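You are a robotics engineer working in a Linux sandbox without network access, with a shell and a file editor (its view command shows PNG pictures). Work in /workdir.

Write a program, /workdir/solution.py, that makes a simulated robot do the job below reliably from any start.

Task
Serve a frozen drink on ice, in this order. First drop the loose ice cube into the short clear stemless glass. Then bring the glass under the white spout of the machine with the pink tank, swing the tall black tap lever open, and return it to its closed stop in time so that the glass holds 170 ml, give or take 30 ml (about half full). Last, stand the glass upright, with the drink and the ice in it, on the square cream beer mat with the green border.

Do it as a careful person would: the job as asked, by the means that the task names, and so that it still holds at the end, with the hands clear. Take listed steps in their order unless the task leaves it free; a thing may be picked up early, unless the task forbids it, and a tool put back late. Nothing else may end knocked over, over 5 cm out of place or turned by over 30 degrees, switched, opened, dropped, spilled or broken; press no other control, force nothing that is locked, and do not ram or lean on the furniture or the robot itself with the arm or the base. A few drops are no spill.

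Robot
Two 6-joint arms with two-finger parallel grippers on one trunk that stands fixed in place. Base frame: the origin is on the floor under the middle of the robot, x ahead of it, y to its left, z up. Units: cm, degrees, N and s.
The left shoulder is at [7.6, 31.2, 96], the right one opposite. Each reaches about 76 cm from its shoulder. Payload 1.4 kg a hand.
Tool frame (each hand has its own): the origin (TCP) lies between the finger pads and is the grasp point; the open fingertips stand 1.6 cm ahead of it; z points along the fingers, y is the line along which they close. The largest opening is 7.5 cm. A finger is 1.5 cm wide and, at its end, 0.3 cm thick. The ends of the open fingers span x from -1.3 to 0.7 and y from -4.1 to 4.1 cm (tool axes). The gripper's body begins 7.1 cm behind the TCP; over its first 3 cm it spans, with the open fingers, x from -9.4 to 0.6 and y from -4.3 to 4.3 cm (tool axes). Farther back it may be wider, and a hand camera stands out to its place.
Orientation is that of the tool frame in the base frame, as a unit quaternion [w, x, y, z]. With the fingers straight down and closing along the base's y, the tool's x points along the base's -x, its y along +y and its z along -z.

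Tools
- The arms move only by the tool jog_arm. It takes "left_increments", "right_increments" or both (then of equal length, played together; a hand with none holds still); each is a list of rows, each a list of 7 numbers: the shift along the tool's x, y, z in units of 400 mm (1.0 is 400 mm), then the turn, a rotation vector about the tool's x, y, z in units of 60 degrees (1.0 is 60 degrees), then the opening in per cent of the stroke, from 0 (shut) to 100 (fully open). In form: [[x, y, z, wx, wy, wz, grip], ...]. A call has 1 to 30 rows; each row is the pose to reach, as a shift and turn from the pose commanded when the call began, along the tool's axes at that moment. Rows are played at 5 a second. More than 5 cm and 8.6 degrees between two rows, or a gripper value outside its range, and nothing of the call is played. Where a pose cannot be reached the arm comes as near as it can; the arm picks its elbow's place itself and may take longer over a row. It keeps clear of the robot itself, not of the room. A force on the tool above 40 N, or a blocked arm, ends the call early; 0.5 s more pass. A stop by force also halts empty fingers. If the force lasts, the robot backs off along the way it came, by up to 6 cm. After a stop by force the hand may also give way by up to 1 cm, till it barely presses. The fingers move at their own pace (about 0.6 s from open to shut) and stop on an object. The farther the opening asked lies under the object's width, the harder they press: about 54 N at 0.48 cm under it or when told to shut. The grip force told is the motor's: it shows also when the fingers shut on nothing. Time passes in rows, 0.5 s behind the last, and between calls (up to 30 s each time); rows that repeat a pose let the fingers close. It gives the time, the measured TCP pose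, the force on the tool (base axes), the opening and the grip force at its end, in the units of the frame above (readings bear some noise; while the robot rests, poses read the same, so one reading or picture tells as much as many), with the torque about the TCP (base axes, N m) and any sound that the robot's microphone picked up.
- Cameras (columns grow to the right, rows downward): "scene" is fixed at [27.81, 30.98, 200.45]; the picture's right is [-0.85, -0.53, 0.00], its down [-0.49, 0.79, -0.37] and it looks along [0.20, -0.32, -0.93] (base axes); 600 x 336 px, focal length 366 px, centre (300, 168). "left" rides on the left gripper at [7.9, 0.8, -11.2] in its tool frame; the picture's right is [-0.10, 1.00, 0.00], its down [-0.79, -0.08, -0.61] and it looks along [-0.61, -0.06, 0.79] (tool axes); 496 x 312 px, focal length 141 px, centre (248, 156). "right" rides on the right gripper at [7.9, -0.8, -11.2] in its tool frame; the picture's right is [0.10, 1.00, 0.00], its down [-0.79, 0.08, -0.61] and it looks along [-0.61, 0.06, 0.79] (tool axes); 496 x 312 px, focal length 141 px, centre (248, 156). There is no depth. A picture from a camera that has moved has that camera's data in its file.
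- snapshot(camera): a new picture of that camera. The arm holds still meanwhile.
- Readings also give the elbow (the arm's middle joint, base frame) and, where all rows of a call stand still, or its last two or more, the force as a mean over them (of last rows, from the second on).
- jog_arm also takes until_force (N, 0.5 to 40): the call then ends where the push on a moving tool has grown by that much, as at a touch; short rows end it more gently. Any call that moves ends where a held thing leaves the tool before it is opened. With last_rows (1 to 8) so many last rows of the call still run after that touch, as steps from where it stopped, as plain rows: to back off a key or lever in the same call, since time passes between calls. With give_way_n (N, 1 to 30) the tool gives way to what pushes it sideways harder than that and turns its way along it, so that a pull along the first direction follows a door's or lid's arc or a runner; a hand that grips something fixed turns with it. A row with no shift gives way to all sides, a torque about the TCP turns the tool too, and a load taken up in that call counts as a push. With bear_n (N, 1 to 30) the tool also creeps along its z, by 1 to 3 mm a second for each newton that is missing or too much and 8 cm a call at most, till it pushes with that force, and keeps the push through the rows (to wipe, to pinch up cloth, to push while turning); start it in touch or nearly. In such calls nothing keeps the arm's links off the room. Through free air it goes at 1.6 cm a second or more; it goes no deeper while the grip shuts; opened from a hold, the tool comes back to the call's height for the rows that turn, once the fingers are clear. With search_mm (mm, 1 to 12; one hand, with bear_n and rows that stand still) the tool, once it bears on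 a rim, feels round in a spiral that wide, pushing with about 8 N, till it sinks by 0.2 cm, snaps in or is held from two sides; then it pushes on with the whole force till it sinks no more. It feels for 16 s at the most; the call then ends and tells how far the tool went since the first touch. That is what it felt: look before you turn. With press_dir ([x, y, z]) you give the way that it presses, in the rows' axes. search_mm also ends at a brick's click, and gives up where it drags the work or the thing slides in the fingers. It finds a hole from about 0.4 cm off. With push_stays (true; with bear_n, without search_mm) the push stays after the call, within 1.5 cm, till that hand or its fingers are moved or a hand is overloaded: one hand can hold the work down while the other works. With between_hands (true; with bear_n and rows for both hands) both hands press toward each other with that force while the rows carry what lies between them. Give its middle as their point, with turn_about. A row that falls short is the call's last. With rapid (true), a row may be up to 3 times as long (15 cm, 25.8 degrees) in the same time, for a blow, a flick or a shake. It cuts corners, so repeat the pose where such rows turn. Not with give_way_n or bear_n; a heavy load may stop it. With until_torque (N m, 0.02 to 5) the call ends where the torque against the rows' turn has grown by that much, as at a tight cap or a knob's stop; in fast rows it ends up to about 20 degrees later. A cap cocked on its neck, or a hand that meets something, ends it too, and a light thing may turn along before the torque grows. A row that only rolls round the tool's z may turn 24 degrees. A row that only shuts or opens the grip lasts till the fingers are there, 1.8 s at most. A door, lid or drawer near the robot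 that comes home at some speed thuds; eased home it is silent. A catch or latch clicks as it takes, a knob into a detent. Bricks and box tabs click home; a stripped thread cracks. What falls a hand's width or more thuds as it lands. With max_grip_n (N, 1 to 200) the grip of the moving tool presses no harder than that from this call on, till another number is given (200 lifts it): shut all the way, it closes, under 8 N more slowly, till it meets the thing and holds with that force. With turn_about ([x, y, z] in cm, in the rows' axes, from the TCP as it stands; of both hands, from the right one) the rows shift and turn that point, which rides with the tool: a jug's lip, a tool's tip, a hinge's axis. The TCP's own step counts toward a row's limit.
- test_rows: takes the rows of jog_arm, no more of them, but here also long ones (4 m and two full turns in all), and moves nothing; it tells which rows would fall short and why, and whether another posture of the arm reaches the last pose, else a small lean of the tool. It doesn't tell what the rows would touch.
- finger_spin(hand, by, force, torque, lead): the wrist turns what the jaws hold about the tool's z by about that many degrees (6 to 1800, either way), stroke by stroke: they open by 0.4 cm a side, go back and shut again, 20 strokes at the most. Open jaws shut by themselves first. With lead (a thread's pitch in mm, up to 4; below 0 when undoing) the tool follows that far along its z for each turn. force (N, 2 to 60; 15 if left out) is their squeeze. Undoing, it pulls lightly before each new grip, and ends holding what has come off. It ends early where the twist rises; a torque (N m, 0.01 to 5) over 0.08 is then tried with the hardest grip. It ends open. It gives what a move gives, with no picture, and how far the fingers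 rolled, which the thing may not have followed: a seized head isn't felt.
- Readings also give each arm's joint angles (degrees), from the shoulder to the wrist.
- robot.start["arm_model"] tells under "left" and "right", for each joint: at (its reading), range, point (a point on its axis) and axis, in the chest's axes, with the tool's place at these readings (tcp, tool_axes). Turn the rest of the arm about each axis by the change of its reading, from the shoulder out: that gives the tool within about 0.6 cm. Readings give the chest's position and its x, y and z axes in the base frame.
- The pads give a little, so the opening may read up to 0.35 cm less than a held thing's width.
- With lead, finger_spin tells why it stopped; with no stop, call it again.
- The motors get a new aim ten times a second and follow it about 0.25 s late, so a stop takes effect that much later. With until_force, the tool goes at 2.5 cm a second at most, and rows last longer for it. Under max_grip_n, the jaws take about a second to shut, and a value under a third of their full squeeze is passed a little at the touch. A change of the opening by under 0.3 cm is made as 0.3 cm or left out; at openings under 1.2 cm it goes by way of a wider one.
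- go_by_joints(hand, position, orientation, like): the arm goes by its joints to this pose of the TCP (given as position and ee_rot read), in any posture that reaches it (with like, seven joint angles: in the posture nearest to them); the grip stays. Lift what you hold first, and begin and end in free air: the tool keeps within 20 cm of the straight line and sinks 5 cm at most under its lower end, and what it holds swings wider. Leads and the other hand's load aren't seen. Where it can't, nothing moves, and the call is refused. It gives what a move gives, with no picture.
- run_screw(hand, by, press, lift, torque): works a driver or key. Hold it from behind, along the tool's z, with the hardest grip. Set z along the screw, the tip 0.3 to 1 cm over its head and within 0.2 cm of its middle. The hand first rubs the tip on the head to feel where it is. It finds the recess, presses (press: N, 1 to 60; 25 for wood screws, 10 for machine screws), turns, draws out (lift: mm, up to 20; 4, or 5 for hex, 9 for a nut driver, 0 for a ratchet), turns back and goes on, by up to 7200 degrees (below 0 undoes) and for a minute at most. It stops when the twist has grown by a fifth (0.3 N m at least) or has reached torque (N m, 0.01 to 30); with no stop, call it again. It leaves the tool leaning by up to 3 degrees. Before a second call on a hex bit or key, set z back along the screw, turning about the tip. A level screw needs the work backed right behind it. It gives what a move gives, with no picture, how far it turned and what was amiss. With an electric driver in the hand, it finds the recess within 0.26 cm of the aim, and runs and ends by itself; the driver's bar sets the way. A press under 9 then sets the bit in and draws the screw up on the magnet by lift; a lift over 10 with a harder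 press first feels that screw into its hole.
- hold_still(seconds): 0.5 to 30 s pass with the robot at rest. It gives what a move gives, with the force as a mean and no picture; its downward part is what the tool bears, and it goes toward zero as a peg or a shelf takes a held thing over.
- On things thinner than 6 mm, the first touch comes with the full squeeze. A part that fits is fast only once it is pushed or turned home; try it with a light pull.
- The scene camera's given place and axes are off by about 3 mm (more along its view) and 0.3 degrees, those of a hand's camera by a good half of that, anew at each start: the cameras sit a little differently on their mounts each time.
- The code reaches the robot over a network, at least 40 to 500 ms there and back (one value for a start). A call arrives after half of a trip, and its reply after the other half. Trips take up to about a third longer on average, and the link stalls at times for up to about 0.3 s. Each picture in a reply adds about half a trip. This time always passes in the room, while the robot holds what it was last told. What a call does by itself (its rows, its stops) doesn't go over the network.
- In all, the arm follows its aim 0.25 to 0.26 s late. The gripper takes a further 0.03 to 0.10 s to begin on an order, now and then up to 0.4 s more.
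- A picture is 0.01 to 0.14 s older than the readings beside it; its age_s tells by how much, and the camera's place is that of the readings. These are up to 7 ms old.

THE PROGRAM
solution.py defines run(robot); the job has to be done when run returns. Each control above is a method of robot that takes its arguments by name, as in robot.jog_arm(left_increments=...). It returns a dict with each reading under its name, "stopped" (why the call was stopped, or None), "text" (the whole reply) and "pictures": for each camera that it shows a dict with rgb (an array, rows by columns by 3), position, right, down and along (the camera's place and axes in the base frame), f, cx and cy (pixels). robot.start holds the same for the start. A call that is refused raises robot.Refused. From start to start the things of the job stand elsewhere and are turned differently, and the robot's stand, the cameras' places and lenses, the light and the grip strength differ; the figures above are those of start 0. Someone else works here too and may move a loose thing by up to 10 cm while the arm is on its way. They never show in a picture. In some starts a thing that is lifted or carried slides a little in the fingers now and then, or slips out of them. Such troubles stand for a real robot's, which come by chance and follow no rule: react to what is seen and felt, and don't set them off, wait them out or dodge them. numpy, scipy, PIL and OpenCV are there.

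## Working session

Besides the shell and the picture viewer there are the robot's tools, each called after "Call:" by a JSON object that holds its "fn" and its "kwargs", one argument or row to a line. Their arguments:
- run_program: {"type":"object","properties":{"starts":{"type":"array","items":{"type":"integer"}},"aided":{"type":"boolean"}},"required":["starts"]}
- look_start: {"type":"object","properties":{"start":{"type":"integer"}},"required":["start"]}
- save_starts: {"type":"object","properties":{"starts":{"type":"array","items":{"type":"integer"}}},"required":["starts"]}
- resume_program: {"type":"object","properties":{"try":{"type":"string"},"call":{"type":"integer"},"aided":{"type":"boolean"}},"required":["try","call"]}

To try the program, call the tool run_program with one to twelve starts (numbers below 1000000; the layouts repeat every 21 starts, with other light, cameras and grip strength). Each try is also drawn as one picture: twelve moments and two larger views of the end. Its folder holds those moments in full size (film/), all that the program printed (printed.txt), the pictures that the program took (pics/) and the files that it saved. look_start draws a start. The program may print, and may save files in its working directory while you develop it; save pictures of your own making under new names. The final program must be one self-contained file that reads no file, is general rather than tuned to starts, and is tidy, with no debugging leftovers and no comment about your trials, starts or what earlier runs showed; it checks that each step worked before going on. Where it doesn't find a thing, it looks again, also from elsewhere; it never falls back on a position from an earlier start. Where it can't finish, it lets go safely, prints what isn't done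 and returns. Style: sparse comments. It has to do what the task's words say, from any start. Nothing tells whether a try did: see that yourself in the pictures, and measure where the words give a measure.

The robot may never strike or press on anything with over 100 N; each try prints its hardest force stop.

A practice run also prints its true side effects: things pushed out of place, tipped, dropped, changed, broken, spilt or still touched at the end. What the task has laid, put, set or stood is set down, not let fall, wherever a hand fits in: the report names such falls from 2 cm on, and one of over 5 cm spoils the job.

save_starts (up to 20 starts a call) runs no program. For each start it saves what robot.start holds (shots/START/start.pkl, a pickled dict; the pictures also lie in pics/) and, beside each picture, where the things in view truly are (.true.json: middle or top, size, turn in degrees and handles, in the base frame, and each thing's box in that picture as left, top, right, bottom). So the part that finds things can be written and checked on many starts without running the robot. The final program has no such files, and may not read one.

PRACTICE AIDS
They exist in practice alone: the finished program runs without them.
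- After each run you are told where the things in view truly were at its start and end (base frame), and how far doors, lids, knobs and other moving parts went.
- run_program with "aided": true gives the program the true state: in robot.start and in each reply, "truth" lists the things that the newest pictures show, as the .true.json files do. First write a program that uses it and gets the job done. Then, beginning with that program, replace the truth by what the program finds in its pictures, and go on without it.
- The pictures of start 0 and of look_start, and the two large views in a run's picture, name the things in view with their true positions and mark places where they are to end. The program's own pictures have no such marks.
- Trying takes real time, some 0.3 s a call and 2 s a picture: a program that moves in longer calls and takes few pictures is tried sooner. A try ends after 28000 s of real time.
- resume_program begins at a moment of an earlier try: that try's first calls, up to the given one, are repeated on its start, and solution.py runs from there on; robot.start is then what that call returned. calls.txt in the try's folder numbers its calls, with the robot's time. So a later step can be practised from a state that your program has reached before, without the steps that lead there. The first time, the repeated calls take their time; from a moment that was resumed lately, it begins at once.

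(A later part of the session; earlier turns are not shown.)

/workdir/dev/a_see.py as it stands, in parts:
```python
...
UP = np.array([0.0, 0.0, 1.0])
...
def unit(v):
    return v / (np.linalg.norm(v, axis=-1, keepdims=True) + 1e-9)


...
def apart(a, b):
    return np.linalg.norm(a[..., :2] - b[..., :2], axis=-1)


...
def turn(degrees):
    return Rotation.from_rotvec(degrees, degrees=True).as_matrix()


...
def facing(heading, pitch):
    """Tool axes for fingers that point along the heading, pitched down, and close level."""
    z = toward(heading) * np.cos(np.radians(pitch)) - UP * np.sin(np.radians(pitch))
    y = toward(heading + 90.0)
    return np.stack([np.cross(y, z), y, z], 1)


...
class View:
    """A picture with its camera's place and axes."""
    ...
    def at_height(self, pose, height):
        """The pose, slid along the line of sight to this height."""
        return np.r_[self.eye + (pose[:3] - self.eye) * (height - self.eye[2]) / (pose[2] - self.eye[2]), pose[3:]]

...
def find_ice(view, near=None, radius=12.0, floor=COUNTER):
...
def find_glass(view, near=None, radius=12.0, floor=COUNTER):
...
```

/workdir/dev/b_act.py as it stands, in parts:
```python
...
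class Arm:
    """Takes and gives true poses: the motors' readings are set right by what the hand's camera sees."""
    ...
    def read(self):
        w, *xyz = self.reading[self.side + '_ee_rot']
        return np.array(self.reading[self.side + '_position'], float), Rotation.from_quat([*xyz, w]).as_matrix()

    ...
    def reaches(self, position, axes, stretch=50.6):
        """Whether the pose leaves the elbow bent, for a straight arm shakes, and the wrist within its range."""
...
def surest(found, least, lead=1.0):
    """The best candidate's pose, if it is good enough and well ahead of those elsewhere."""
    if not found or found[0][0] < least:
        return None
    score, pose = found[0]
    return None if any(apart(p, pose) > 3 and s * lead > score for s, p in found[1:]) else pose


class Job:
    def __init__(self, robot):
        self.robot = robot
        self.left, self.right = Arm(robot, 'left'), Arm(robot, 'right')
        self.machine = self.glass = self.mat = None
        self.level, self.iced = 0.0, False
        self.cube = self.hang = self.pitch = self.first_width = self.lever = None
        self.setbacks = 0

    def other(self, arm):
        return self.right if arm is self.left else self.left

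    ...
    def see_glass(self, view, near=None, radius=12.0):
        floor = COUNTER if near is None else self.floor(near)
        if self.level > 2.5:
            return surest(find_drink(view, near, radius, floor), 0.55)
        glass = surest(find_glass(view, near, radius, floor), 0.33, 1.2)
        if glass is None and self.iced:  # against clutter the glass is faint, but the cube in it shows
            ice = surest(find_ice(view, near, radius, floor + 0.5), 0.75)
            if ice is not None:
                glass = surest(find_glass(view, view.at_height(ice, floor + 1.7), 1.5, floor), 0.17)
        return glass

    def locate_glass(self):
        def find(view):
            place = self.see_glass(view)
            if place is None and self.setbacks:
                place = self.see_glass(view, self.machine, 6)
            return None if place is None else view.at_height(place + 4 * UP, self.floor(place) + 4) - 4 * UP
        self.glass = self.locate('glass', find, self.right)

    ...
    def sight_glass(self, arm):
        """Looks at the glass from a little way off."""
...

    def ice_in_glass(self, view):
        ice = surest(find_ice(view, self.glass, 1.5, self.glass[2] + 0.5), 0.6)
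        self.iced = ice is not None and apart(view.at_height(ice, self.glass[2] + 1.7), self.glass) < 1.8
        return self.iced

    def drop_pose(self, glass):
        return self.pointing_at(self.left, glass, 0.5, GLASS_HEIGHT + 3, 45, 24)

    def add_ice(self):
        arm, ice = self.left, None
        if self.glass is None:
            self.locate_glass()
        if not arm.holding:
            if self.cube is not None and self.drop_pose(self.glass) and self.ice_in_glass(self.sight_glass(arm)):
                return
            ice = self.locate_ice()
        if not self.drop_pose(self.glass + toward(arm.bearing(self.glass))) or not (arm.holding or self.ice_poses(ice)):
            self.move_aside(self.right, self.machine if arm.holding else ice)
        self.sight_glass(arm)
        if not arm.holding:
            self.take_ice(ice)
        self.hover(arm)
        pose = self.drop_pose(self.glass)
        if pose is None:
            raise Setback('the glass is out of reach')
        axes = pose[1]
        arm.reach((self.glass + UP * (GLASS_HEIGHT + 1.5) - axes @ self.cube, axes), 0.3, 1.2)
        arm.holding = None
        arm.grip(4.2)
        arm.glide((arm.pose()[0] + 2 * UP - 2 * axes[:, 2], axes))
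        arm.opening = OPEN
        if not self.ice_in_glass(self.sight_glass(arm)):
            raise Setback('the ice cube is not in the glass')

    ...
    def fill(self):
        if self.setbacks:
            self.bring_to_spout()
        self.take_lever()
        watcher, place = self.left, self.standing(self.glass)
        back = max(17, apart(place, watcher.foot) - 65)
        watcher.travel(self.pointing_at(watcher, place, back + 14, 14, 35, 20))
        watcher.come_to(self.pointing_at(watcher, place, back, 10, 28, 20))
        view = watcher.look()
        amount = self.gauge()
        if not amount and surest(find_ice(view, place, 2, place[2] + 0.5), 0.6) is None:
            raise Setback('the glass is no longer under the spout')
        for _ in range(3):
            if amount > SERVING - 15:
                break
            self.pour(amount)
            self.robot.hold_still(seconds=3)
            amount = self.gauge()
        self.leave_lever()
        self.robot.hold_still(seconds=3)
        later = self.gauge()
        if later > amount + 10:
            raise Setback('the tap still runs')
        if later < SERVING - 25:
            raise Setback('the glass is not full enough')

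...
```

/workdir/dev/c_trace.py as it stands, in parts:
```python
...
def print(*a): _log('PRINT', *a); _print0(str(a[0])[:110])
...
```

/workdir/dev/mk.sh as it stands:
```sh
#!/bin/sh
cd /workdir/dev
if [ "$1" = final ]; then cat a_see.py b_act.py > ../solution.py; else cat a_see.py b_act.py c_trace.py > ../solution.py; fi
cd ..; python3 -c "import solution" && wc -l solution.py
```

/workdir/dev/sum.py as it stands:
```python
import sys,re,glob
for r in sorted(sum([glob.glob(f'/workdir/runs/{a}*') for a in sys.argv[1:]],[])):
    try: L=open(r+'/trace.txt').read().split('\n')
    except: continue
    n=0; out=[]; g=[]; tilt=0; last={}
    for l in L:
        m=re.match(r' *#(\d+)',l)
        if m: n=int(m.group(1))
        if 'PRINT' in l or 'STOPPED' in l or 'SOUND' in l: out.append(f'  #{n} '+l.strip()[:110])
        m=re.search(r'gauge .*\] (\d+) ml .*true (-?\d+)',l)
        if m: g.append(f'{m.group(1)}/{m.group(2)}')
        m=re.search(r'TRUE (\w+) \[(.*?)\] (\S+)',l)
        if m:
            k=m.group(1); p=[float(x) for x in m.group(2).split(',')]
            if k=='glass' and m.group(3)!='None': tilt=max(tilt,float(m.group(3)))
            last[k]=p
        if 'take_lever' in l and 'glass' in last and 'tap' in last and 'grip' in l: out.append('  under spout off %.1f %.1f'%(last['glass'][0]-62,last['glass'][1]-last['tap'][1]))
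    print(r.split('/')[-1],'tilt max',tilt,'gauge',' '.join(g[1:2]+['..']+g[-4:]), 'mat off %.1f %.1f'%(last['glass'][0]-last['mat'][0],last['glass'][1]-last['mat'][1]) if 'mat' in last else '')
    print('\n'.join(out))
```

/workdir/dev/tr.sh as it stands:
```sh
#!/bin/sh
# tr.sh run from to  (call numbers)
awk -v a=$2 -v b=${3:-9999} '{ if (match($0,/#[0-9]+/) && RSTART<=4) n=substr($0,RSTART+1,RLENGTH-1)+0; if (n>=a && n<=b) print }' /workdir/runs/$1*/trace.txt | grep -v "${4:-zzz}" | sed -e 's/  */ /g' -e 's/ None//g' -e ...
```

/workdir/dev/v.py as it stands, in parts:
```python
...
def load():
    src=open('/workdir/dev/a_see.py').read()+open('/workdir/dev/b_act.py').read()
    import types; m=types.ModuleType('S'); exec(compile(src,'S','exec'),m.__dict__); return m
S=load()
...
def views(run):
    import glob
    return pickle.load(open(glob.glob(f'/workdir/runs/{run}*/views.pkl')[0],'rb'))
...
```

View /workdir/out/gv.png

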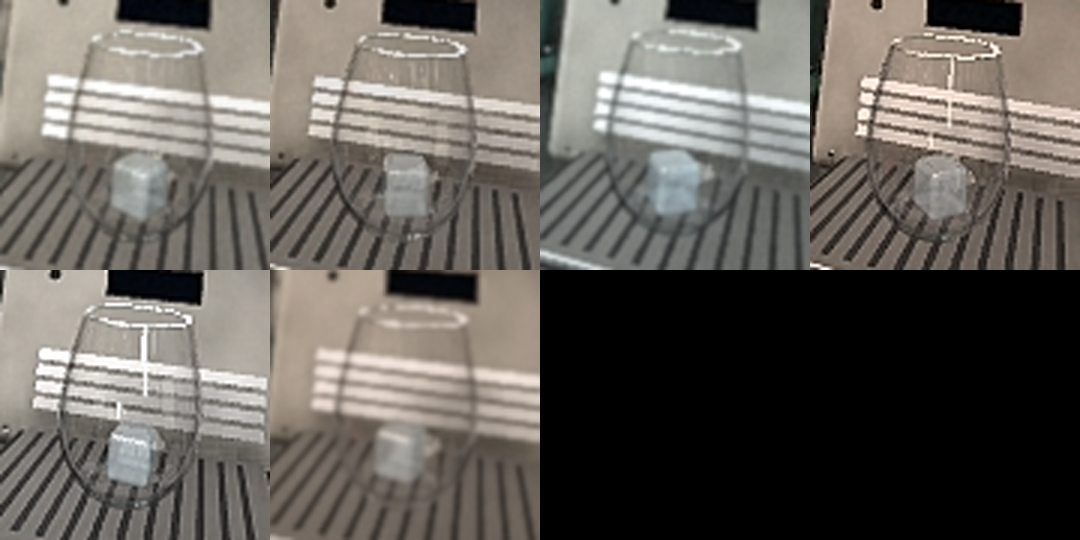

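```bash
cd /workdir && python3 - <<'EOF'
p='dev/b_act.py'; s=open(p).read()
old=s[s.index("        glass = surest(find_glass(view, near, radius, floor), 0.33, 1.2)"):s.index("    def locate_glass(")]
new='''        found = find_glass(view, near, radius, floor)
        glass = surest(found, 0.33, 1.2)
        if glass is None and self.iced:  # against clutter the glass is faint, but the cube in it shows
            return next((place for score, place in found if score > 0.15 and shows_ice(view, place)), None)
        return glass

'''
s=s.replace(old,new)
old=s[s.index("    def ice_in_glass("):s.index("    def drop_pose(")]
new='''    def check_ice(self):
        view = self.sight_glass(self.left)
        self.iced = shows_ice(view, self.glass)
        return self.iced

'''
s=s.replace(old,new)
s=s.replace("self.ice_in_glass(self.sight_glass(arm))","self.check_ice()")
s=s.replace("surest(find_ice(view, place, 2, place[2] + 0.5), 0.6) is None:","not shows_ice(view, place, 3):")
s=s.replace('''

class Job:
''','''

def shows_ice(view, glass, within=1.8):
    found = find_ice(view, glass, within - 0.3, glass[2] + 0.5)
    return any(score > 0.58 and apart(view.at_height(ice, glass[2] + 1.7), glass) < within for score, ice in found)


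class Job:
''')
open(p,'w').write(s)
EOF
cd dev; cat > si.py <<'EOF'
from v import *
import glob
# positives / negatives of shows_ice over all glass views
def best(view,glass,within):
    f=[s for s,i in S.find_ice(view,glass,within-0.3,glass[2]+0.5) if S.apart(view.at_height(i,glass[2]+1.7),glass)<within]
    return max(f,default=0)
for r in sorted(sum([glob.glob(f'/workdir/runs/{a}*') for a in sys.argv[1:]],[])):
    run=r.split('/')[-1]; P=[];N=[];O=[];Wt=[];WN=[]
    try: V=pickle.load(open(r+'/views.pkl','rb'))
    except: continue
    for v in V:
        T=v['T']
        if 'glass' not in T or 'cube' not in T: continue
        g=np.array(T['glass'][0]); c=np.array(T['cube'][0]); b=g-[0,0,4.6]; W=S.View(v['pic'])
        inside=S.apart(g,c)<2
        if inside and c[2]-b[2]>2.2: continue
        if v['who'].startswith('sight_glass'):
            f=S.find_glass(W,b,1.5,b[2]); b2=f[0][1]
            (P if inside else N).append('%.2f/%.2f'%(f[0][0],best(W,b2,1.8)))
            if b[2]>92 and len(O)<3: O+=['%.2f'%best(W,b2+[0,d,0],1.8) for d in (-5,5)]
        if v['who']=='fill':
            Wt.append('%.2f'%best(W,b,3)); WN+=['%.2f'%best(W,b+d,3) for d in ([0,-6.5,0],[-6,0,0])]
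    print(run,'in',*P[:4],'| empty',*N,'| beside',*O[:2],'| watcher',*Wt,'off',*WN)
EOF
python3 si.py 016 018 019
```

```text
016_start1 in 0.69/0.90 0.78/0.89 0.35/0.89 | empty 0.63/0.47 0.72/0.56 | beside 0.38 0.00 | watcher 0.80 off 0.00 0.39
016_start2 in 0.74/0.90 0.80/0.87 0.34/0.83 | empty 0.73/0.47 | beside 0.00 0.32 | watcher 0.63 off 0.00 0.59
018_start3 in 0.59/0.90 0.61/0.88 0.41/0.86 | empty 0.58/0.51 | beside 0.00 0.20 | watcher 0.72 off 0.25 0.57
018_start4 in 0.47/0.93 0.92/0.89 0.54/0.86 | empty 0.48/0.00 | beside 0.00 0.23 | watcher 0.72 off 0.31 0.48
018_start5 in 0.86/0.90 0.88/0.89 0.28/0.86 0.24/0.85 | empty 0.63/0.42 0.88/0.00 | beside 0.00 0.00 | watcher off
018_start6 in 0.53/0.92 0.58/0.88 0.44/0.83 | empty 0.55/0.47 | beside 0.00 0.00 | watcher 0.84 off 0.00 0.48
019_start10 in 0.59/0.91 0.80/0.92 0.30/0.86 | empty 0.55/0.52 | beside 0.44 0.32 | watcher 0.11 off 0.29 0.58
019_start11 in 0.77/0.89 0.59/0.92 0.31/0.84 | empty 0.81/0.50 | beside 0.38 0.25 | watcher 0.83 off 0.22 0.49
019_start12 in 0.66/0.90 0.48/0.87 0.25/0.70 0.26/0.74 | empty 0.67/0.52 | beside 0.45 0.00 | watcher off
019_start7 in 0.68/0.89 0.73/0.87 0.32/0.84 | empty 0.67/0.53 | beside 0.49 0.00 | watcher 0.83 off 0.00 0.51
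019_start8 in 0.63/0.90 0.80/0.91 0.31/0.86 | empty 0.64/0.44 | beside 0.00 0.00 | watcher 0.78 off 0.06 0.51
019_start9 in 0.77/0.90 0.44/0.89 0.33/0.84 | empty 0.79/0.48 | beside 0.00 0.23 | watcher 0.89 off 0.35 0.52
```

```bash
cd /workdir && python3 - <<'EOF'
p='dev/b_act.py'; s=open(p).read()
old=s[s.index("def shows_ice("):s.index("class Job:")]
new='''def shows_ice(view, glass, least, within=1.5):
    """Whether the cube is seen at the bottom of the glass."""
    sight = unit(glass + 1.7 * UP - view.eye)
    return any(score > least and np.linalg.norm(np.cross(ice[:3] - view.eye, sight)) < within
               for score, ice in find_ice(view, glass, within, glass[2] + 0.5))


'''
s=s.replace(old,new)
s=s.replace("shows_ice(view, place)), None)","shows_ice(view, place, 0.6)), None)")
s=s.replace("self.iced = shows_ice(view, self.glass)","self.iced = shows_ice(view, self.glass, 0.68)")
s=s.replace("if not amount and not shows_ice(view, place, 3):","if not (amount or self.setbacks or shows_ice(view, place, 0.6, 2.5)):")
open(p,'w').write(s)
EOF
cd dev; python3 - <<'EOF'
s=open('si.py').read()
s=s.replace("f=[s for s,i in S.find_ice(view,glass,within-0.3,glass[2]+0.5) if S.apart(view.at_height(i,glass[2]+1.7),glass)<within]","sight=S.unit(glass+1.7*S.UP-view.eye); f=[s for s,i in S.find_ice(view,glass,within,glass[2]+0.5) if np.linalg.norm(np.cross(i[:3]-view.eye,sight))<within]")
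s=s.replace("1.8)","1.5)").replace("b,3))","b,2.5))").replace("b+d,3)","b+d,2.5)")
open('si.py','w').write(s)
EOF
python3 si.py 016 018 019; cd ..; sh dev/mk.sh
```

```text
016_start1 in 0.69/0.90 0.78/0.89 0.35/0.89 | empty 0.63/0.47 0.72/0.56 | beside 0.38 0.42 | watcher 0.80 off 0.80 0.40
016_start2 in 0.74/0.90 0.80/0.87 0.34/0.83 | empty 0.73/0.47 | beside 0.38 0.32 | watcher 0.87 off 0.41 0.59
018_start3 in 0.59/0.90 0.61/0.88 0.41/0.86 | empty 0.58/0.51 | beside 0.45 0.35 | watcher 0.83 off 0.58 0.57
018_start4 in 0.47/0.93 0.92/0.89 0.54/0.86 | empty 0.48/0.28 | beside 0.33 0.23 | watcher 0.72 off 0.22 0.48
018_start5 in 0.86/0.90 0.88/0.89 0.28/0.86 0.24/0.85 | empty 0.63/0.42 0.88/0.00 | beside 0.51 0.39 | watcher off
018_start6 in 0.53/0.92 0.58/0.88 0.44/0.83 | empty 0.55/0.47 | beside 0.38 0.33 | watcher 0.84 off 0.19 0.48
019_start10 in 0.59/0.91 0.80/0.92 0.30/0.86 | empty 0.55/0.52 | beside 0.44 0.32 | watcher 0.89 off 0.41 0.58
019_start11 in 0.77/0.89 0.59/0.92 0.31/0.84 | empty 0.81/0.50 | beside 0.42 0.32 | watcher 0.83 off 0.21 0.49
019_start12 in 0.66/0.90 0.48/0.87 0.25/0.70 0.26/0.74 | empty 0.67/0.52 | beside 0.45 0.35 | watcher off
019_start7 in 0.68/0.89 0.73/0.87 0.32/0.84 | empty 0.67/0.53 | beside 0.49 0.37 | watcher 0.83 off 0.00 0.51
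019_start8 in 0.63/0.90 0.80/0.91 0.31/0.86 | empty 0.64/0.44 | beside 0.56 0.36 | watcher 0.80 off 0.22 0.51
019_start9 in 0.77/0.90 0.44/0.89 0.33/0.84 | empty 0.79/0.48 | beside 0.57 0.34 | watcher 0.89 off 0.36 0.52
1176 solution.py
```

Call:
{"fn": "run_program", "kwargs": {
  "starts": [13,14,15,16,17,18],
  "aided": true
}}

```text
start 13: the program ran to its end; ended at 196 s after 118 calls; force stops 0; side effects: slush machine tap is still touched; picture: runs/020_start13/film.png
truly, at the start (base frame, cm): ice cube middle [52.5, 9.6, 91.2], turned -13.0 degrees; juice glass middle [54.3, -7.3, 94.6], turned -160.0 degrees; beer mat middle [63.9, 11.8, 90.1], turned 12.0 degrees; wine valve stopper middle [53.5, 38.0, 91.5], turned 90.0 degrees; wine valve stopper middle [63.5, 38.0, 91.5], turned 90.0 degrees; finished riesling bottle middle [60.0, 50.0, 105.1], turned -90.0 degrees; frozen drink machine stir switch middle [71.3, -16.5, 109.4], turned to -20.0 degrees (shut -20.0, open 20.0); lid middle [60.0, 50.0, 119.5], turned -90.0 degrees; mixer cabinet left door middle [53.9, 33.7, 47.0], turned to 0.0 degrees (shut 0.0, open 100.0); tongs middle [60.5, 70.3, 91.5], turned 100.0 degrees
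truly, at the end (base frame, cm): juice glass middle [66.6, -23.8, 97.6], turned -179.0 degrees; beer mat middle [63.9, 11.8, 90.1], turned 12.0 degrees; frozen drink tap middle [64.2, -24.0, 126.5], turned to -0.0 degrees (shut 0.0, open 35.0); frozen drink machine stir switch middle [71.3, -16.5, 109.4], turned to -20.0 degrees (shut -20.0, open 20.0); frozen drink machine middle [82.0, -24.0, 117.3], turned -90.0 degrees; soda carbonator head middle [80.9, 2.0, 120.9], slid to 0.12 (shut 0.0, open 4.0); soda carbonator gas button middle [88.7, 2.0, 126.2], slid to -0.0 (shut 0.0, open 0.3); soda carbonator middle [85.3, 2.0, 108.0], turned -90.0 degrees
truly, parts that move: frozen drink machine stir switch turns from -20 (shut) to 20 (open) degrees: -20 at the start, -20 to -20 on the way, -20 at the end; mixer cabinet left door turns from 0 (shut) to 100 (open) degrees: 0 at the start, 0 to 0 on the way, 0 at the end; frozen drink machine chill switch turns from -20 (shut) to 20 (open) degrees: -20 at the start, -20 to -20 on the way, -20 at the end; frozen drink tap turns from 0 (shut) to 35 (open) degrees: -0 at the start, -0 to 35 on the way, -0 at the end; wine dispenser red wine button slides from 0 (shut) to 3 (open) mm: -0 at the start, -0 to -0 on the way, -0 at the end; soda carbonator head slides from 0 (shut) to 40 (open) mm: 1.2 at the start, 1.2 to 1.2 on the way, 1.2 at the end; glass froster frost button slides from 0 (shut) to 3 (open) mm: -0 at the start, -0 to -0 on the way, -0 at the end; wine dispenser size dial turns from 0 (shut) to 120 (open) degrees: 60 at the start, 60 to 60 on the way, 60 at the end
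Setback: the right arm fell short
Setback: the right arm fell short
Setback: the right arm fell short
Setback: the right arm fell short
Setback: the right arm fell short
Setback: the right arm fell short
Setback: the right arm fell short
Setback: the right arm fell short
Setback: the right arm fell short
Setback: the right arm fell short
Setback: the right arm fell short
Setback: the right arm fell short
Not done: fill the glass, stand the glass on the mat

start 14: the program ran to its end; ended at 269 s after 159 calls; force stops 0; side effects: none; picture: runs/020_start14/film.png
truly, at the start (base frame, cm): ice cube middle [51.4, 24.2, 91.2], turned 56.0 degrees; juice glass middle [55.8, -8.1, 94.6], turned 169.0 degrees; beer mat middle [54.1, 8.6, 90.1], turned 58.0 degrees; wine valve stopper middle [49.5, 33.0, 91.5], turned 90.0 degrees; finished riesling bottle middle [55.0, 45.0, 105.1], turned -90.0 degrees; frozen drink machine chill switch middle [66.3, -36.5, 109.4], turned to -20.0 degrees (shut -20.0, open 20.0); lid middle [55.0, 45.0, 119.5], turned -90.0 degrees; tongs middle [55.5, 65.3, 91.5], turned 100.0 degrees; frozen drink tap middle [59.2, -29.0, 126.5], turned to -0.0 degrees (shut 0.0, open 35.0); mixer cabinet left door middle [48.9, 28.7, 47.0], turned to 0.0 degrees (shut 0.0, open 100.0)
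truly, at the end (base frame, cm): juice glass middle [55.1, 9.2, 94.8], turned -176.0 degrees; beer mat middle [54.3, 8.7, 90.1], turned 58.0 degrees; wine valve stopper middle [49.5, 33.0, 91.5], turned 90.0 degrees; lid middle [55.0, 45.0, 119.5], turned -90.0 degrees; finished riesling bottle middle [55.0, 45.0, 105.1], turned -90.0 degrees; frozen drink tap middle [59.2, -29.0, 126.5], turned to -0.0 degrees (shut 0.0, open 35.0); frozen drink machine chill switch middle [66.3, -36.5, 109.4], turned to -20.0 degrees (shut -20.0, open 20.0); wine valve stopper middle [59.5, 33.0, 91.5], turned 90.0 degrees; glass froster frost button middle [75.5, 41.0, 115.2], slid to -0.0 (shut 0.0, open 0.3)
truly, parts that move: frozen drink machine chill switch turns from -20 (shut) to 20 (open) degrees: -20 at the start, -20 to -20 on the way, -20 at the end; frozen drink tap turns from 0 (shut) to 35 (open) degrees: -0 at the start, -0 to 35 on the way, -0 at the end; mixer cabinet left door turns from 0 (shut) to 100 (open) degrees: 0 at the start, 0 to 0 on the way, 0 at the end; frozen drink machine stir switch turns from -20 (shut) to 20 (open) degrees: -20 at the start, -20 to -20 on the way, -20 at the end; soda carbonator head slides from 0 (shut) to 40 (open) mm: 1.2 at the start, 1.2 to 1.2 on the way, 1.2 at the end; wine dispenser red wine button slides from 0 (shut) to 3 (open) mm: -0 at the start, -0 to -0 on the way, -0 at the end; glass froster frost button slides from 0 (shut) to 3 (open) mm: -0 at the start, -0 to -0 on the way, -0 at the end; wine dispenser size dial turns from 0 (shut) to 120 (open) degrees: 60 at the start, 60 to 60 on the way, 60 at the end
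Served about 175 ml on ice.

start 15: the program ran to its end; ended at 257 s after 135 calls; force stops 0; side effects: slush machine tap is still touched; picture: runs/020_start15/film.png
truly, at the start (base frame, cm): ice cube middle [58.2, 25.0, 91.2], turned -3.0 degrees; juice glass middle [60.0, -9.7, 94.6], turned 125.0 degrees; beer mat middle [63.5, 8.8, 90.1], turned 113.0 degrees; wine valve stopper middle [55.3, 33.0, 91.5], turned 90.0 degrees; wine valve stopper middle [65.3, 33.0, 91.5], turned 90.0 degrees; finished riesling bottle middle [60.0, 45.0, 105.1], turned -90.0 degrees; frozen drink machine chill switch middle [71.3, -36.5, 109.4], turned to -20.0 degrees (shut -20.0, open 20.0); frozen drink machine stir switch middle [71.3, -21.5, 109.4], turned to -20.0 degrees (shut -20.0, open 20.0); lid middle [60.0, 45.0, 119.5], turned -90.0 degrees; tongs middle [60.5, 65.3, 91.5], turned 100.0 degrees; mixer cabinet left door middle [53.9, 28.7, 47.0], turned to 0.0 degrees (shut 0.0, open 100.0)
truly, at the end (base frame, cm): juice glass middle [67.0, -29.1, 97.6], turned 106.0 degrees; beer mat middle [63.5, 8.8, 90.1], turned 113.0 degrees; frozen drink tap middle [64.2, -29.0, 126.5], turned to -0.0 degrees (shut 0.0, open 35.0); frozen drink machine stir switch middle [71.3, -21.5, 109.4], turned to -20.0 degrees (shut -20.0, open 20.0); frozen drink machine chill switch middle [71.3, -36.5, 109.4], turned to -20.0 degrees (shut -20.0, open 20.0); frozen drink machine middle [82.0, -29.0, 117.3], turned -90.0 degrees; soda carbonator head middle [82.7, -3.0, 120.9], slid to 0.12 (shut 0.0, open 4.0); soda carbonator gas button middle [90.5, -3.0, 126.2], slid to -0.0 (shut 0.0, open 0.3); soda carbonator middle [87.1, -3.0,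 108.0], turned -90.0 degrees
truly, parts that move: frozen drink machine chill switch turns from -20 (shut) to 20 (open) degrees: -20 at the start, -20 to -20 on the way, -20 at the end; frozen drink machine stir switch turns from -20 (shut) to 20 (open) degrees: -20 at the start, -20 to -20 on the way, -20 at the end; mixer cabinet left door turns from 0 (shut) to 100 (open) degrees: 0 at the start, 0 to 0 on the way, 0 at the end; frozen drink tap turns from 0 (shut) to 35 (open) degrees: -0 at the start, -0 to 35 on the way, -0 at the end; wine dispenser red wine button slides from 0 (shut) to 3 (open) mm: -0 at the start, -0 to -0 on the way, -0 at the end; soda carbonator head slides from 0 (shut) to 40 (open) mm: 1.2 at the start, 1.2 to 1.2 on the way, 1.2 at the end; wine vacuum pump head slides from 0 (shut) to 40 (open) mm: 0.2 at the start, 0.2 to 0.2 on the way, 0.2 at the end; glass froster frost button slides from 0 (shut) to 3 (open) mm: -0 at the start, -0 to -0 on the way, -0 at the end
Setback: the fingers missed the ice cube
Setback: the right arm fell short
Setback: the right arm fell short
Setback: the right arm fell short
Setback: the right arm fell short
Setback: the right arm fell short
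Setback: the right arm fell short
Setback: the right arm fell short
Setback: the right arm fell short
Setback: the right arm fell short
Setback: the right arm fell short
Setback: the right arm fell short
Setback: the right arm fell short
Not done: fill the glass, stand the glass on the mat

start 16: the program ran to its end; ended at 286 s after 149 calls; force stops 0; side effects: none; picture: runs/020_start16/film.png
truly, at the start (base frame, cm): ice cube middle [57.0, 25.1, 91.2], turned -114.0 degrees; juice glass middle [49.3, -16.4, 94.6], turned -18.0 degrees; beer mat middle [59.4, 11.0, 90.1], turned 31.0 degrees; wine valve stopper middle [50.7, 33.0, 91.5], turned 90.0 degrees; wine valve stopper middle [60.7, 33.0, 91.5], turned 90.0 degrees; finished riesling bottle middle [55.0, 45.0, 105.1], turned -90.0 degrees; frozen drink machine chill switch middle [66.3, -36.5, 109.4], turned to -20.0 degrees (shut -20.0, open 20.0); frozen drink machine stir switch middle [66.3, -21.5, 109.4], turned to -20.0 degrees (shut -20.0, open 20.0); lid middle [55.0, 45.0, 119.5], turned -90.0 degrees; tongs middle [55.5, 65.3, 91.5], turned 100.0 degrees; mixer cabinet left door middle [48.9, 28.7, 47.0], turned to 0.0 degrees (shut 0.0, open 100.0); frozen drink tap middle [59.2, -29.0, 126.5], turned to -0.0 degrees (shut 0.0, open 35.0)
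truly, at the end (base frame, cm): juice glass middle [60.4, 12.0, 94.8], turned 9.0 degrees; beer mat middle [59.8, 11.3, 90.1], turned 31.0 degrees; lid middle [55.0, 45.0, 119.5], turned -90.0 degrees; finished riesling bottle middle [55.0, 45.0, 105.1], turned -90.0 degrees; wine valve stopper middle [50.7, 33.0, 91.5], turned 90.0 degrees; frozen drink tap middle [59.2, -29.0, 126.5], turned to -0.0 degrees (shut 0.0, open 35.0); frozen drink machine chill switch middle [66.3, -36.5, 109.4], turned to -20.0 degrees (shut -20.0, open 20.0); wine valve stopper middle [60.7, 33.0, 91.5], turned 90.0 degrees; frozen drink machine stir switch middle [66.3, -21.5, 109.4], turned to -20.0 degrees (shut -20.0, open 20.0); wine dispenser red wine button middle [67.3, -55.5, 113.8], slid to -0.0 (shut 0.0, open 0.3); glass froster frost button middle [76.7, 41.0, 115.2], slid to -0.0 (shut 0.0, open 0.3); tongs middle [55.5, 65.3, 91.5], turned 100.0 degrees
truly, parts that move: frozen drink machine chill switch turns from -20 (shut) to 20 (open) degrees: -20 at the start, -20 to -20 on the way, -20 at the end; frozen drink machine stir switch turns from -20 (shut) to 20 (open) degrees: -20 at the start, -20 to -20 on the way, -20 at the end; mixer cabinet left door turns from 0 (shut) to 100 (open) degrees: 0 at the start, 0 to 0 on the way, 0 at the end; frozen drink tap turns from 0 (shut) to 35 (open) degrees: -0 at the start, -0 to 35 on the way, -0 at the end; wine dispenser red wine button slides from 0 (shut) to 3 (open) mm: -0 at the start, -0 to -0 on the way, -0 at the end; glass froster frost button slides from 0 (shut) to 3 (open) mm: -0 at the start, -0 to -0 on the way, -0 at the end; soda carbonator head slides from 0 (shut) to 40 (open) mm: 1.2 at the start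, 1.2 to 1.2 on the way, 1.2 at the end; ice crusher crank turns from 0 (shut) to 360 (open) degrees: -0 at the start, -0 to -0 on the way, -0 at the end
Served about 173 ml on ice.

start 17: the program ran to its end; ended at 278 s after 163 calls; force stops 0; side effects: none; picture: runs/020_start17/film.png
truly, at the start (base frame, cm): ice cube middle [57.8, 19.4, 91.2], turned -9.0 degrees; juice glass middle [57.7, -10.6, 94.6], turned -96.0 degrees; beer mat middle [51.9, 3.3, 90.1], turned -133.0 degrees; wine valve stopper middle [61.1, 33.0, 91.5], turned 90.0 degrees; finished riesling bottle middle [55.0, 45.0, 105.1], turned -90.0 degrees; frozen drink machine stir switch middle [66.3, -21.5, 109.4], turned to -20.0 degrees (shut -20.0, open 20.0); lid middle [55.0, 45.0, 119.5], turned -90.0 degrees; tongs middle [55.5, 65.3, 91.5], turned 100.0 degrees; mixer cabinet left door middle [48.9, 28.7, 47.0], turned to 0.0 degrees (shut 0.0, open 100.0); frozen drink tap middle [59.2, -29.0, 126.5], turned to -0.0 degrees (shut 0.0, open 35.0)
truly, at the end (base frame, cm): juice glass middle [52.5, 4.1, 94.8], turned -79.0 degrees; beer mat middle [52.0, 3.4, 90.1], turned -133.0 degrees; lid middle [55.0, 45.0, 119.5], turned -90.0 degrees; finished riesling bottle middle [55.0, 45.0, 105.1], turned -90.0 degrees; wine valve stopper middle [51.1, 33.0, 91.5], turned 90.0 degrees; frozen drink tap middle [59.2, -29.0, 126.5], turned to -0.0 degrees (shut 0.0, open 35.0); wine valve stopper middle [61.1, 33.0, 91.5], turned 90.0 degrees; frozen drink machine stir switch middle [66.3, -21.5, 109.4], turned to -20.0 degrees (shut -20.0, open 20.0); wine dispenser red wine button middle [67.3, -55.5, 113.8], slid to -0.0 (shut 0.0, open 0.3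); glass froster frost button middle [77.1, 41.0, 115.2], slid to -0.0 (shut 0.0, open 0.3); tongs middle [55.5, 65.3, 91.5], turned 100.0 degrees
truly, parts that move: frozen drink machine stir switch turns from -20 (shut) to 20 (open) degrees: -20 at the start, -20 to -20 on the way, -20 at the end; mixer cabinet left door turns from 0 (shut) to 100 (open) degrees: 0 at the start, 0 to 0 on the way, 0 at the end; frozen drink tap turns from 0 (shut) to 35 (open) degrees: -0 at the start, -0 to 34.9 on the way, -0 at the end; glass froster frost button slides from 0 (shut) to 3 (open) mm: -0 at the start, -0 to -0 on the way, -0 at the end; frozen drink machine chill switch turns from -20 (shut) to 20 (open) degrees: -20 at the start, -20 to -20 on the way, -20 at the end; wine dispenser red wine button slides from 0 (shut) to 3 (open) mm: -0 at the start, -0 to -0 on the way, -0 at the end; soda carbonator head slides from 0 (shut) to 40 (open) mm: 1.2 at the start, 1.2 to 1.2 on the way, 1.2 at the end; soda carbonator gas button slides from 0 (shut) to 3 (open) mm: -0 at the start, -0 to -0 on the way, -0 at the end
Setback: the right arm stopped in row 7 (right hand): the held thing left the tool; the commanded pose is now 
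Served about 154 ml on ice.

start 18: the program ran to its end; ended at 245 s after 145 calls; force stops 0; side effects: slush machine tap is still touched; picture: runs/020_start18/film.png
truly, at the start (base frame, cm): ice cube middle [56.9, 16.9, 91.2], turned 43.0 degrees; juice glass middle [68.7, -5.8, 94.6], turned 137.0 degrees; beer mat middle [65.2, 8.4, 90.1], turned -95.0 degrees; wine valve stopper middle [66.3, 33.0, 91.5], turned 90.0 degrees; finished riesling bottle middle [60.0, 45.0, 105.1], turned -90.0 degrees; wine valve stopper middle [76.3, 33.0, 91.5], turned 90.0 degrees; lid middle [60.0, 45.0, 119.5], turned -90.0 degrees; tongs middle [60.5, 65.3, 91.5], turned 100.0 degrees; mixer cabinet left door middle [53.9, 28.7, 47.0], turned to 0.0 degrees (shut 0.0, open 100.0)
truly, at the end (base frame, cm): juice glass middle [67.2, -29.1, 97.6], turned 116.0 degrees; beer mat middle [65.2, 8.4, 90.1], turned -95.0 degrees; frozen drink tap middle [64.2, -29.0, 126.5], turned to -0.0 degrees (shut 0.0, open 35.0); frozen drink machine middle [82.0, -29.0, 117.3], turned -90.0 degrees; wine dispenser red wine button middle [72.3, -55.5, 113.8], slid to -0.0 (shut 0.0, open 0.3); soda carbonator head middle [93.7, -3.0, 120.9], slid to 0.12 (shut 0.0, open 4.0)
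truly, parts that move: mixer cabinet left door turns from 0 (shut) to 100 (open) degrees: 0 at the start, 0 to 0 on the way, 0 at the end; frozen drink machine chill switch turns from -20 (shut) to 20 (open) degrees: -20 at the start, -20 to -20 on the way, -20 at the end; frozen drink machine stir switch turns from -20 (shut) to 20 (open) degrees: -20 at the start, -20 to -20 on the way, -20 at the end; frozen drink tap turns from 0 (shut) to 35 (open) degrees: -0 at the start, -0 to 33.4 on the way, -0 at the end; wine dispenser red wine button slides from 0 (shut) to 3 (open) mm: -0 at the start, -0 to -0 on the way, -0 at the end; soda carbonator head slides from 0 (shut) to 40 (open) mm: 1.2 at the start, 1.2 to 1.2 on the way, 1.2 at the end; wine vacuum pump head slides from 0 (shut) to 40 (open) mm: 0.2 at the start, 0.2 to 0.2 on the way, 0.2 at the end; wine dispenser size dial turns from 0 (shut) to 120 (open) degrees: 60 at the start, 60 to 60 on the way, 60 at the end
Setback: the right arm fell short
Setback: the right arm fell short
Setback: the right arm fell short
Setback: the right arm fell short
Setback: the right arm fell short
Setback: the right arm fell short
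Setback: the right arm fell short
Setback: the right arm fell short
Setback: the right arm fell short
Setback: the right arm fell short
Setback: the right arm fell short
Setback: the right arm fell short
Not done: fill the glass, stand the glass on the mat
```

```bash
cd /workdir && python3 - <<'EOF'
import json,glob
for s in range(21):
    d={}
    for f in glob.glob(f'shots/{s}/pics/*.true.json')+glob.glob(f'shots/{s+21}/pics/*.true.json'):
        t=json.load(open(f)); t=t['things'] if isinstance(t,dict) else t
        for x in t: d[x['name']]=x['centre']
    print(s,[d.get(k) for k in ('finished riesling bottle','ice cube','juice glass','beer mat')])
EOF
python3 dev/sum.py 020 | grep -v "fell short"; dev/tr.sh 020_start13 84 104 'TRUE cube\|snap' | head -40
```

```text
0 [[55.0, 50.0, 105.1], [46.6, 26.1, 91.2], [54.0, -4.7, 94.6], [61.4, 15.0, 90.1]]
1 [[55.0, 40.0, 105.1], [64.6, 20.6, 91.2], [69.3, -12.5, 94.6], [60.4, 3.4, 90.1]]
2 [[55.0, 45.0, 105.1], [50.9, 15.0, 91.2], [49.6, -3.6, 94.6], [60.9, 14.2, 90.1]]
3 [[55.0, 55.0, 105.1], [48.5, 15.5, 91.2], [49.6, 3.8, 94.6], [64.8, 1.0, 90.1]]
4 [[55.0, 55.0, 105.1], [62.6, 27.1, 91.2], [55.1, 15.5, 94.6], [69.4, 18.1, 90.1]]
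5 [[55.0, 50.0, 105.1], [62.7, 31.4, 91.2], [65.2, -4.3, 94.6], [57.5, 22.4, 90.1]]
6 [[55.0, 45.0, 105.1], [54.1, 10.6, 91.2], [54.8, 3.1, 94.6], [67.7, 10.6, 90.1]]
7 [[55.0, 50.0, 105.1], [50.5, 21.2, 91.2], [54.3, 1.6, 94.6], [67.4, 18.1, 90.1]]
8 [[55.0, 50.0, 105.1], [49.0, 20.9, 91.2], [58.0, -1.2, 94.6], [59.1, 22.7, 90.1]]
9 [[55.0, 55.0, 105.1], [57.7, 38.3, 91.2], [56.2, 0.1, 94.6], [57.7, 13.9, 90.1]]
10 [[55.0, 55.0, 105.1], [50.0, 19.0, 91.2], [52.8, 7.8, 94.6], [69.0, 25.8, 90.1]]
11 [[55.0, 50.0, 105.1], [52.1, 19.2, 91.2], [53.7, -5.8, 94.6], [60.8, 13.9, 90.1]]
12 [[55.0, 50.0, 105.1], [49.6, 24.8, 91.2], [57.0, 0.9, 94.6], [58.6, 15.6, 90.1]]
13 [[60.0, 50.0, 105.1], [52.5, 9.6, 91.2], [54.3, -7.3, 94.6], [63.9, 11.8, 90.1]]
14 [[55.0, 45.0, 105.1], [51.4, 24.2, 91.2], [55.8, -8.1, 94.6], [54.1, 8.6, 90.1]]
15 [[60.0, 45.0, 105.1], [58.2, 25.0, 91.2], [60.0, -9.7, 94.6], [63.5, 8.8, 90.1]]
16 [[55.0, 45.0, 105.1], [57.0, 25.1, 91.2], [49.3, -16.4, 94.6], [59.4, 11.0, 90.1]]
17 [[55.0, 45.0, 105.1], [57.8, 19.4, 91.2], [57.7, -10.6, 94.6], [51.9, 3.3, 90.1]]
18 [[60.0, 45.0, 105.1], [56.9, 16.9, 91.2], [68.7, -5.8, 94.6], [65.2, 8.4, 90.1]]
19 [[55.0, 55.0, 105.1], [47.2, 30.3, 91.2], [58.1, 1.5, 94.6], [61.3, 19.7, 90.1]]
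20 [[55.0, 55.0, 105.1], [65.1, 27.2, 91.2], [52.2, 7.0, 94.6], [65.0, 10.0, 90.1]]
020_start13 tilt max 2.0 gauge 115/121 .. 0/67 115/121 132/133 156/146 mat off 2.7 -35.6
  under spout off 4.6 0.2
  #118 PRINT Not done: fill the glass, stand the glass on the mat
020_start14 tilt max 2.0 gauge 88/96 .. 145/150 148/162 176/179 175/179 mat off 0.8 0.5
  under spout off 0.4 0.1
  #159 PRINT Served about 175 ml on ice.
020_start15 tilt max 2.0 gauge 136/129 .. 0/67 136/129 156/146 mat off 3.5 -37.9
  #41 PRINT Setback: the fingers missed the ice cube
  under spout off 5.0 -0.1
  #135 PRINT Not done: fill the glass, stand the glass on the mat
020_start16 tilt max 3.0 gauge 120/108 .. 151/158 156/166 170/175 173/175 mat off 0.6 0.7
  #46 SOUND ['heard: thud']
  under spout off 0.5 0.1
  #149 PRINT Served about 173 ml on ice.
020_start17 tilt max 3.0 gauge 94/96 .. 143/133 143/141 157/162 154/162 mat off 0.5 0.7
  #67 STOPPED stopped in row 7 (right hand): the held thing left the tool; the commanded pose is now the measured
  #68 PRINT Setback: the right arm stopped in row 7 (right hand): the held thing left the tool; the commanded pose i
  under spout off -0.1 0.2
  #163 PRINT Served about 154 ml on ice.
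020_start18 tilt max 2.0 gauge 81/96 .. 113/116 136/125 143/137 156/150 mat off 2.0 -37.5
  #76 SOUND ['heard: thud']
  under spout off 5.2 -0.1
  #145 PRINT Not done: fill the glass, stand the glass on the mat
 look r twist [-1.2 -1.7 -2.1] rise 0.42 sight_glass
 find_glass 0.31 [ 67.01 -23.79 93.08] | 0.31 [ 66.96 -23.76 93.08] (0.3s)
 find_ice 0.89 [ 66.49 -24.01 94.88 -3. ] | 0.88 [ 65.96 -24.08 95.16 -3. ] (0.2s)
#86 t150 r [ 50. -24. 113.7] [ 0.1 24.1 -0.2] w 7.51 F [2.4, -0.2, 0.3] travel<take_lever<fill
#87 t152 r [ 50.4 -24. 119.8] [ 0.1 19.8 0.3] w 7.51 F [-4.5, -0.4, -4.4] travel<face_machine<take_lever<fill
 look r twist [-1.3 -1.8 -1.8] rise 0.39 sight_machine<face_machine<take_lever<fill
 find_machine 0.72 [ 67.5 -23.95 89.89] (0.1s)
#90 t156 r [ 58.5 -23.8 129.4] [0.2 0.5 0.1] w 7.51 F [-2.4, 0.5, -0.9] travel<take_lever<fill
#91 t159 r [ 64.4 -23.7 129.9] [ 0.1 -0.5 0.3] trim [0. 0. 0.1 0. 0. 0. ] w 7.51 F [-7.4, 0.0, -5.4] reach<take_lever<fill
#92 t160 r [ 64.6 -24. 129.7] [ 0. -0.2 0. ] trim [ 0.2 -0.2 -0.3 -0.3 0.5 -0.1] w 7.51 F [-1.3, 0.9, 0.4] reach<take_lever<fill
#93 t164 r [ 64.9 -24. 129.1] [-0.1 0.5 -0.1] trim [ 0.2 -0.2 -0.3 -0.3 0.5 -0.1] w 2.99 F [-2.9, -0.9, 0.2] grip<take_lever<fill
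#94 t170 l [ 43.6 -2.9 106.9] [-40.8 35.8 0. ] w 7.48 F [-3.5, 3.0, -2.4] travel<fill
#95 t172 l [ 54.2 -12.4 103.5] [-41.2 27.8 -0. ] w 7.48 F [-6.7, 6.4, -2.1] travel<come_to<fill
 look l twist [-0.2 2.6 -0.2] rise -1.09 fill
 look l twist [-0.2 2.6 -0.2] rise -1.09 gauge<fill
 gauge [ 67.01 -23.79 93.06] 0 ml level 0.00 true 67
 find_ice 0.84 [ 64.57 -23.09 95.43 -27. ] | 0.84 [ 64.36 -22.89 95.47 -27. ] (0.5s)
 TRUE tap [61.1, -24.0, 125.3] 35.0
#99 t177 r [ 60.4 -23.9 127.4] [ 0.4 -34. -0. ] trim [ 0.2 -0.2 -0.3 -0.3 0.5 -0.1] w 2.99 F [9.9, 1.1, 5.8] swing<pour<fill
 TRUE tap [63.3, -24.0, 126.4] 9.4
#100 t179 r [ 63.5 -24. 128.9] [ 0.1 -8.9 0. ] trim [ 0.2 -0.2 -0.3 -0.3 0.5 -0.1] w 2.99 F [-5.9, -0.7, 0.1] swing<pour<fill
 look l twist [-0.2 2.6 -0.2] rise -1.09 gauge<pour<fill
 gauge [ 65.99 -24.08 93.41] 115 ml level 3.97 true 121
 look l twist [-0.2 2.6 -0.2] rise -1.09 gauge<pour<fill
 gauge [ 66.06 -24.15 93.4 ] 132 ml level 4.35 true 133
```

```bash
cd /workdir && dev/tr.sh 020_start15 30 50 'snap\| look ' | head -32; echo; dev/tr.sh 020_start17 60 80 'TRUE cube\|snap\| look ' | head -40; cd dev; python3 - <<'EOF'
from v import *
class R: start={'right_ee_rot':[1,0,0,0],'right_position':[0,0,0]}
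a=S.Arm(R,'right')
for mx in (57,62,67,70,72):
  for ty in (-19,-34):
    m=np.array([mx,ty,90.]); out=[]
    for pitch in (0,-5,-10,-15,-20,-25):
        p=m+S.HANDLE+[0.5,0,1.5]; ax=S.facing(0,pitch); pv=m+S.PIVOT+[0.5,0,1.5]
        need=0
        for ang in (-7,0,15,35):
            T=S.turn([0,-ang,0]); pose=(pv+T@(p-pv),T@ax)
            d=next((s for s in np.arange(30,52,0.2) if a.reaches(*pose,s)),99)
            need=max(need,d)
        out.append('%d:%.1f'%(pitch,need))
    print(mx,ty,*out)
EOF
```

```text
#30 t58 l [ 52.6 -3.6 108.5] [-35.5 39.3 0.1] w 7.5 F [-4.1, 2.9, -2.9] travel<come_to<sight_glass
 find_glass 0.55 [59.4 -9.93 89.56] | 0.45 [59.36 -9.87 89.46] (0.4s)
#33 t65 l [ 47.9 25.7 103. ] [-5.5 53.9 -0. ] w 4.99 F [4.0, -1.7, 2.2] travel<come_to<take_ice
 find_ice 0.90 [56.84 25.38 91.59 0. ] | 0.42 [64.13 12.9 90.16 36. ] (0.6s)
#36 t70 l [53.9 25.6 95.9] [-5.4 54.1 -0.1] trim [ 0. 0. -0.5 0. 0. 0. ] w 4.99 F [-6.5, 0.1, -1.9] reach<take_ice
#37 t72 l [54.6 25.6 96.4] [-5.5 53.5 -0.1] trim [ 0.4 0. -0.1 0.1 -0.1 -0.2] w 4.99 F [-8.8, 1.0, -3.0] reach<take_ice
 find_ice 0.90 [57.72 25.18 90.77 0. ] | 0.83 [56.91 25.29 91.05 -3. ] (0.6s)
 TRUE cube [54.5, 18.8, 91.2] 0
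#40 t77 l [57. 25.3 92.1] [-5.7 53.6 0. ] trim [ 0.4 0. -0.5 0.1 -0.1 -0.2] w 4.99 F [-5.3, 0.3, -0.6] reach<take_ice
#41 t81 l [57.2 25.4 92.1] [-5.7 53.2 -0. ] trim [ 0.4 0. -0.5 0.1 -0.1 -0.2] w 0.0 F [-1.0, -0.8, 0.8] grip<take_ice
PRINT Setback: the fingers missed the ice cube
#42 t83 l [57.2 25.4 92.1] [-5.7 53.3 0.1] trim [ 0.4 0. -0.5 0.1 -0.1 -0.2] w 7.5 F [-2.7, 0.1, 1.0] grip<make_safe
#43 t86 l [ 57.1 25.4 102.3] [-5.7 53. 0.1] w 7.5 F [-6.2, 0.8, -2.7] travel<withdraw<park<make_safe
#44 t88 l [ 46. 26.5 103.8] [-5.6 54.1 0.1] w 7.5 F [6.5, -1.5, 4.0] travel<withdraw<park<make_safe
#45 t90 l [ 37. 33.2 110.6] [ 5.6 50.5 0.2] w 7.5 F [-1.5, 0.0, -5.4] travel<park<make_safe
#46 t93 l [ 42.6 17. 115.1] [-19.4 45. 0. ] w 7.5 F [-0.4, -0.2, 0.2] travel<locate<locate_ice
 find_ice 0.92 [ 52.82 18.92 92.28 -12. ] | 0.69 [ 65.12 -40.74 90.31 6. ] (0.7s)
#49 t100 l [ 49.9 -2.6 108.3] [-36.3 40.1 -0.1] w 7.5 F [-5.7, 4.3, -5.2] travel<come_to<sight_glass
#50 t101 l [ 51.4 -3.8 108.4] [-36.3 39.5 -0.1] w 7.5 F [-9.2, 7.3, -6.4] travel<come_to<sight_glass

 find_glass 0.60 [ 57.87 -10.93 90.39] | 0.59 [ 57.88 -10.94 90.41] (0.4s)
#61 t102 r [ 56.2 -11.8 102.6] [19.7 37.7 -0. ] w 7.5 F [-5.4, -3.0, -1.7] travel<come_to<hover<take_glass
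 refine 0.26 [ 57.87 -10.88 90.31]
#64 t107 r [ 57.9 -11. 99.3] [20.1 21.9 0. ] trim [ 0. 0. -0.5 0. 0. 0. ] w 7.5 F [1.1, 0.4, -0.3] reach<take_glass
#65 t108 r [ 57.9 -10.9 99.7] [20.3 21.1 0.2] trim [-0.1 0.1 0.3 0.2 -0.7 0.1] w 7.5 F [3.2, 1.9, -1.1] reach<take_glass
#66 t109 r [ 58. -10.8 98.1] [20.3 19.4 0.1] trim [-0.1 0.1 -0.5 0.2 -0.7 0.1] w 7.5 F [0.6, 0.0, 1.3] reach<take_glass
 TRUE glass [57.9, -10.6, 94.6] 0
#67 t111 r [ 58. -10.8 98.1] [20.2 19.1 0.1] trim [-0.1 0.1 -0.5 0.2 -0.7 0.1] w 6.67 F [-1.0, 0.3, 1.5] grip<take_glass
 TRUE glass [57.6, -10.5, 94.6] 0
 STOPPED stopped in row 7 (right hand): the held thing left the tool; the commanded pose is now the measured 
#68 t114 r [ 58.1 -10.8 101.3] [20.1 19.4 0. ] w 2.3 F [2.5, 0.5, -0.8] reach<carry
PRINT Setback: the right arm stopped in row 7 (right hand): the held thing left the tool; the commanded pose is now the measured one
#69 t116 r [ 58.2 -10.9 101.3] [20. 19.3 0.1] w 7.5 F [0.0, 0.0, -0.3] grip<make_safe
#70 t118 r [ 46.3 -15.3 104.2] [20. 18.8 0. ] w 7.5 F [4.9, 0.9, 0.4] travel<withdraw<park<make_safe
#71 t122 r [ 36.8 -33.2 110.8] [-6.2 49.8 -0. ] w 7.5 F [-0.3, 2.0, -2.6] travel<park<make_safe
#73 t126 r [ 48.5 -14.6 107.9] [19.7 40.5 0.2] w 7.5 F [-6.1, -3.3, -4.4] travel<come_to<sight_glass
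 find_glass 0.62 [ 57.71 -10.6 90.22] | 0.59 [ 57.66 -10.68 90.28] (0.4s)
#76 t129 r [ 56. -11.4 102.4] [19.9 37.6 0.2] w 7.5 F [-6.9, -3.1, -2.7] travel<come_to<hover<take_glass
 refine 0.26 [ 57.65 -10.68 90.2 ]
#79 t134 r [ 57.8 -10.7 99.1] [20.4 21.9 -0. ] trim [ 0. 0. -0.5 0. 0. 0. ] w 7.5 F [4.6, 1.5, 0.0] reach<take_glass
#80 t135 r [ 57.7 -10.6 99.7] [20.5 20.8 -0. ] trim [-0.1 0. 0.3 0.3 -0.8 0.1] w 7.5 F [3.7, 1.0, -1.2] reach<take_glass
57 -19 0:49.8 -5:47.8 -10:45.8 -15:99.0 -20:99.0 -25:99.0
57 -34 0:49.0 -5:47.0 -10:45.0 -15:99.0 -20:99.0 -25:99.0
62 -19 0:99.0 -5:50.6 -10:48.6 -15:46.8 -20:99.0 -25:99.0
62 -34 0:51.8 -5:49.8 -10:47.8 -15:46.0 -20:99.0 -25:99.0
67 -19 0:99.0 -5:99.0 -10:99.0 -15:50.0 -20:99.0 -25:99.0
67 -34 0:99.0 -5:99.0 -10:51.0 -15:49.2 -20:99.0 -25:99.0
70 -19 0:99.0 -5:99.0 -10:99.0 -15:99.0 -20:50.6 -25:99.0
70 -34 0:99.0 -5:99.0 -10:99.0 -15:51.4 -20:99.0 -25:99.0
72 -19 0:99.0 -5:99.0 -10:99.0 -15:99.0 -20:99.0 -25:99.0
72 -34 0:99.0 -5:99.0 -10:99.0 -15:99.0 -20:51.4 -25:99.0S:434: RuntimeWarning: invalid value encountered in arccos
```

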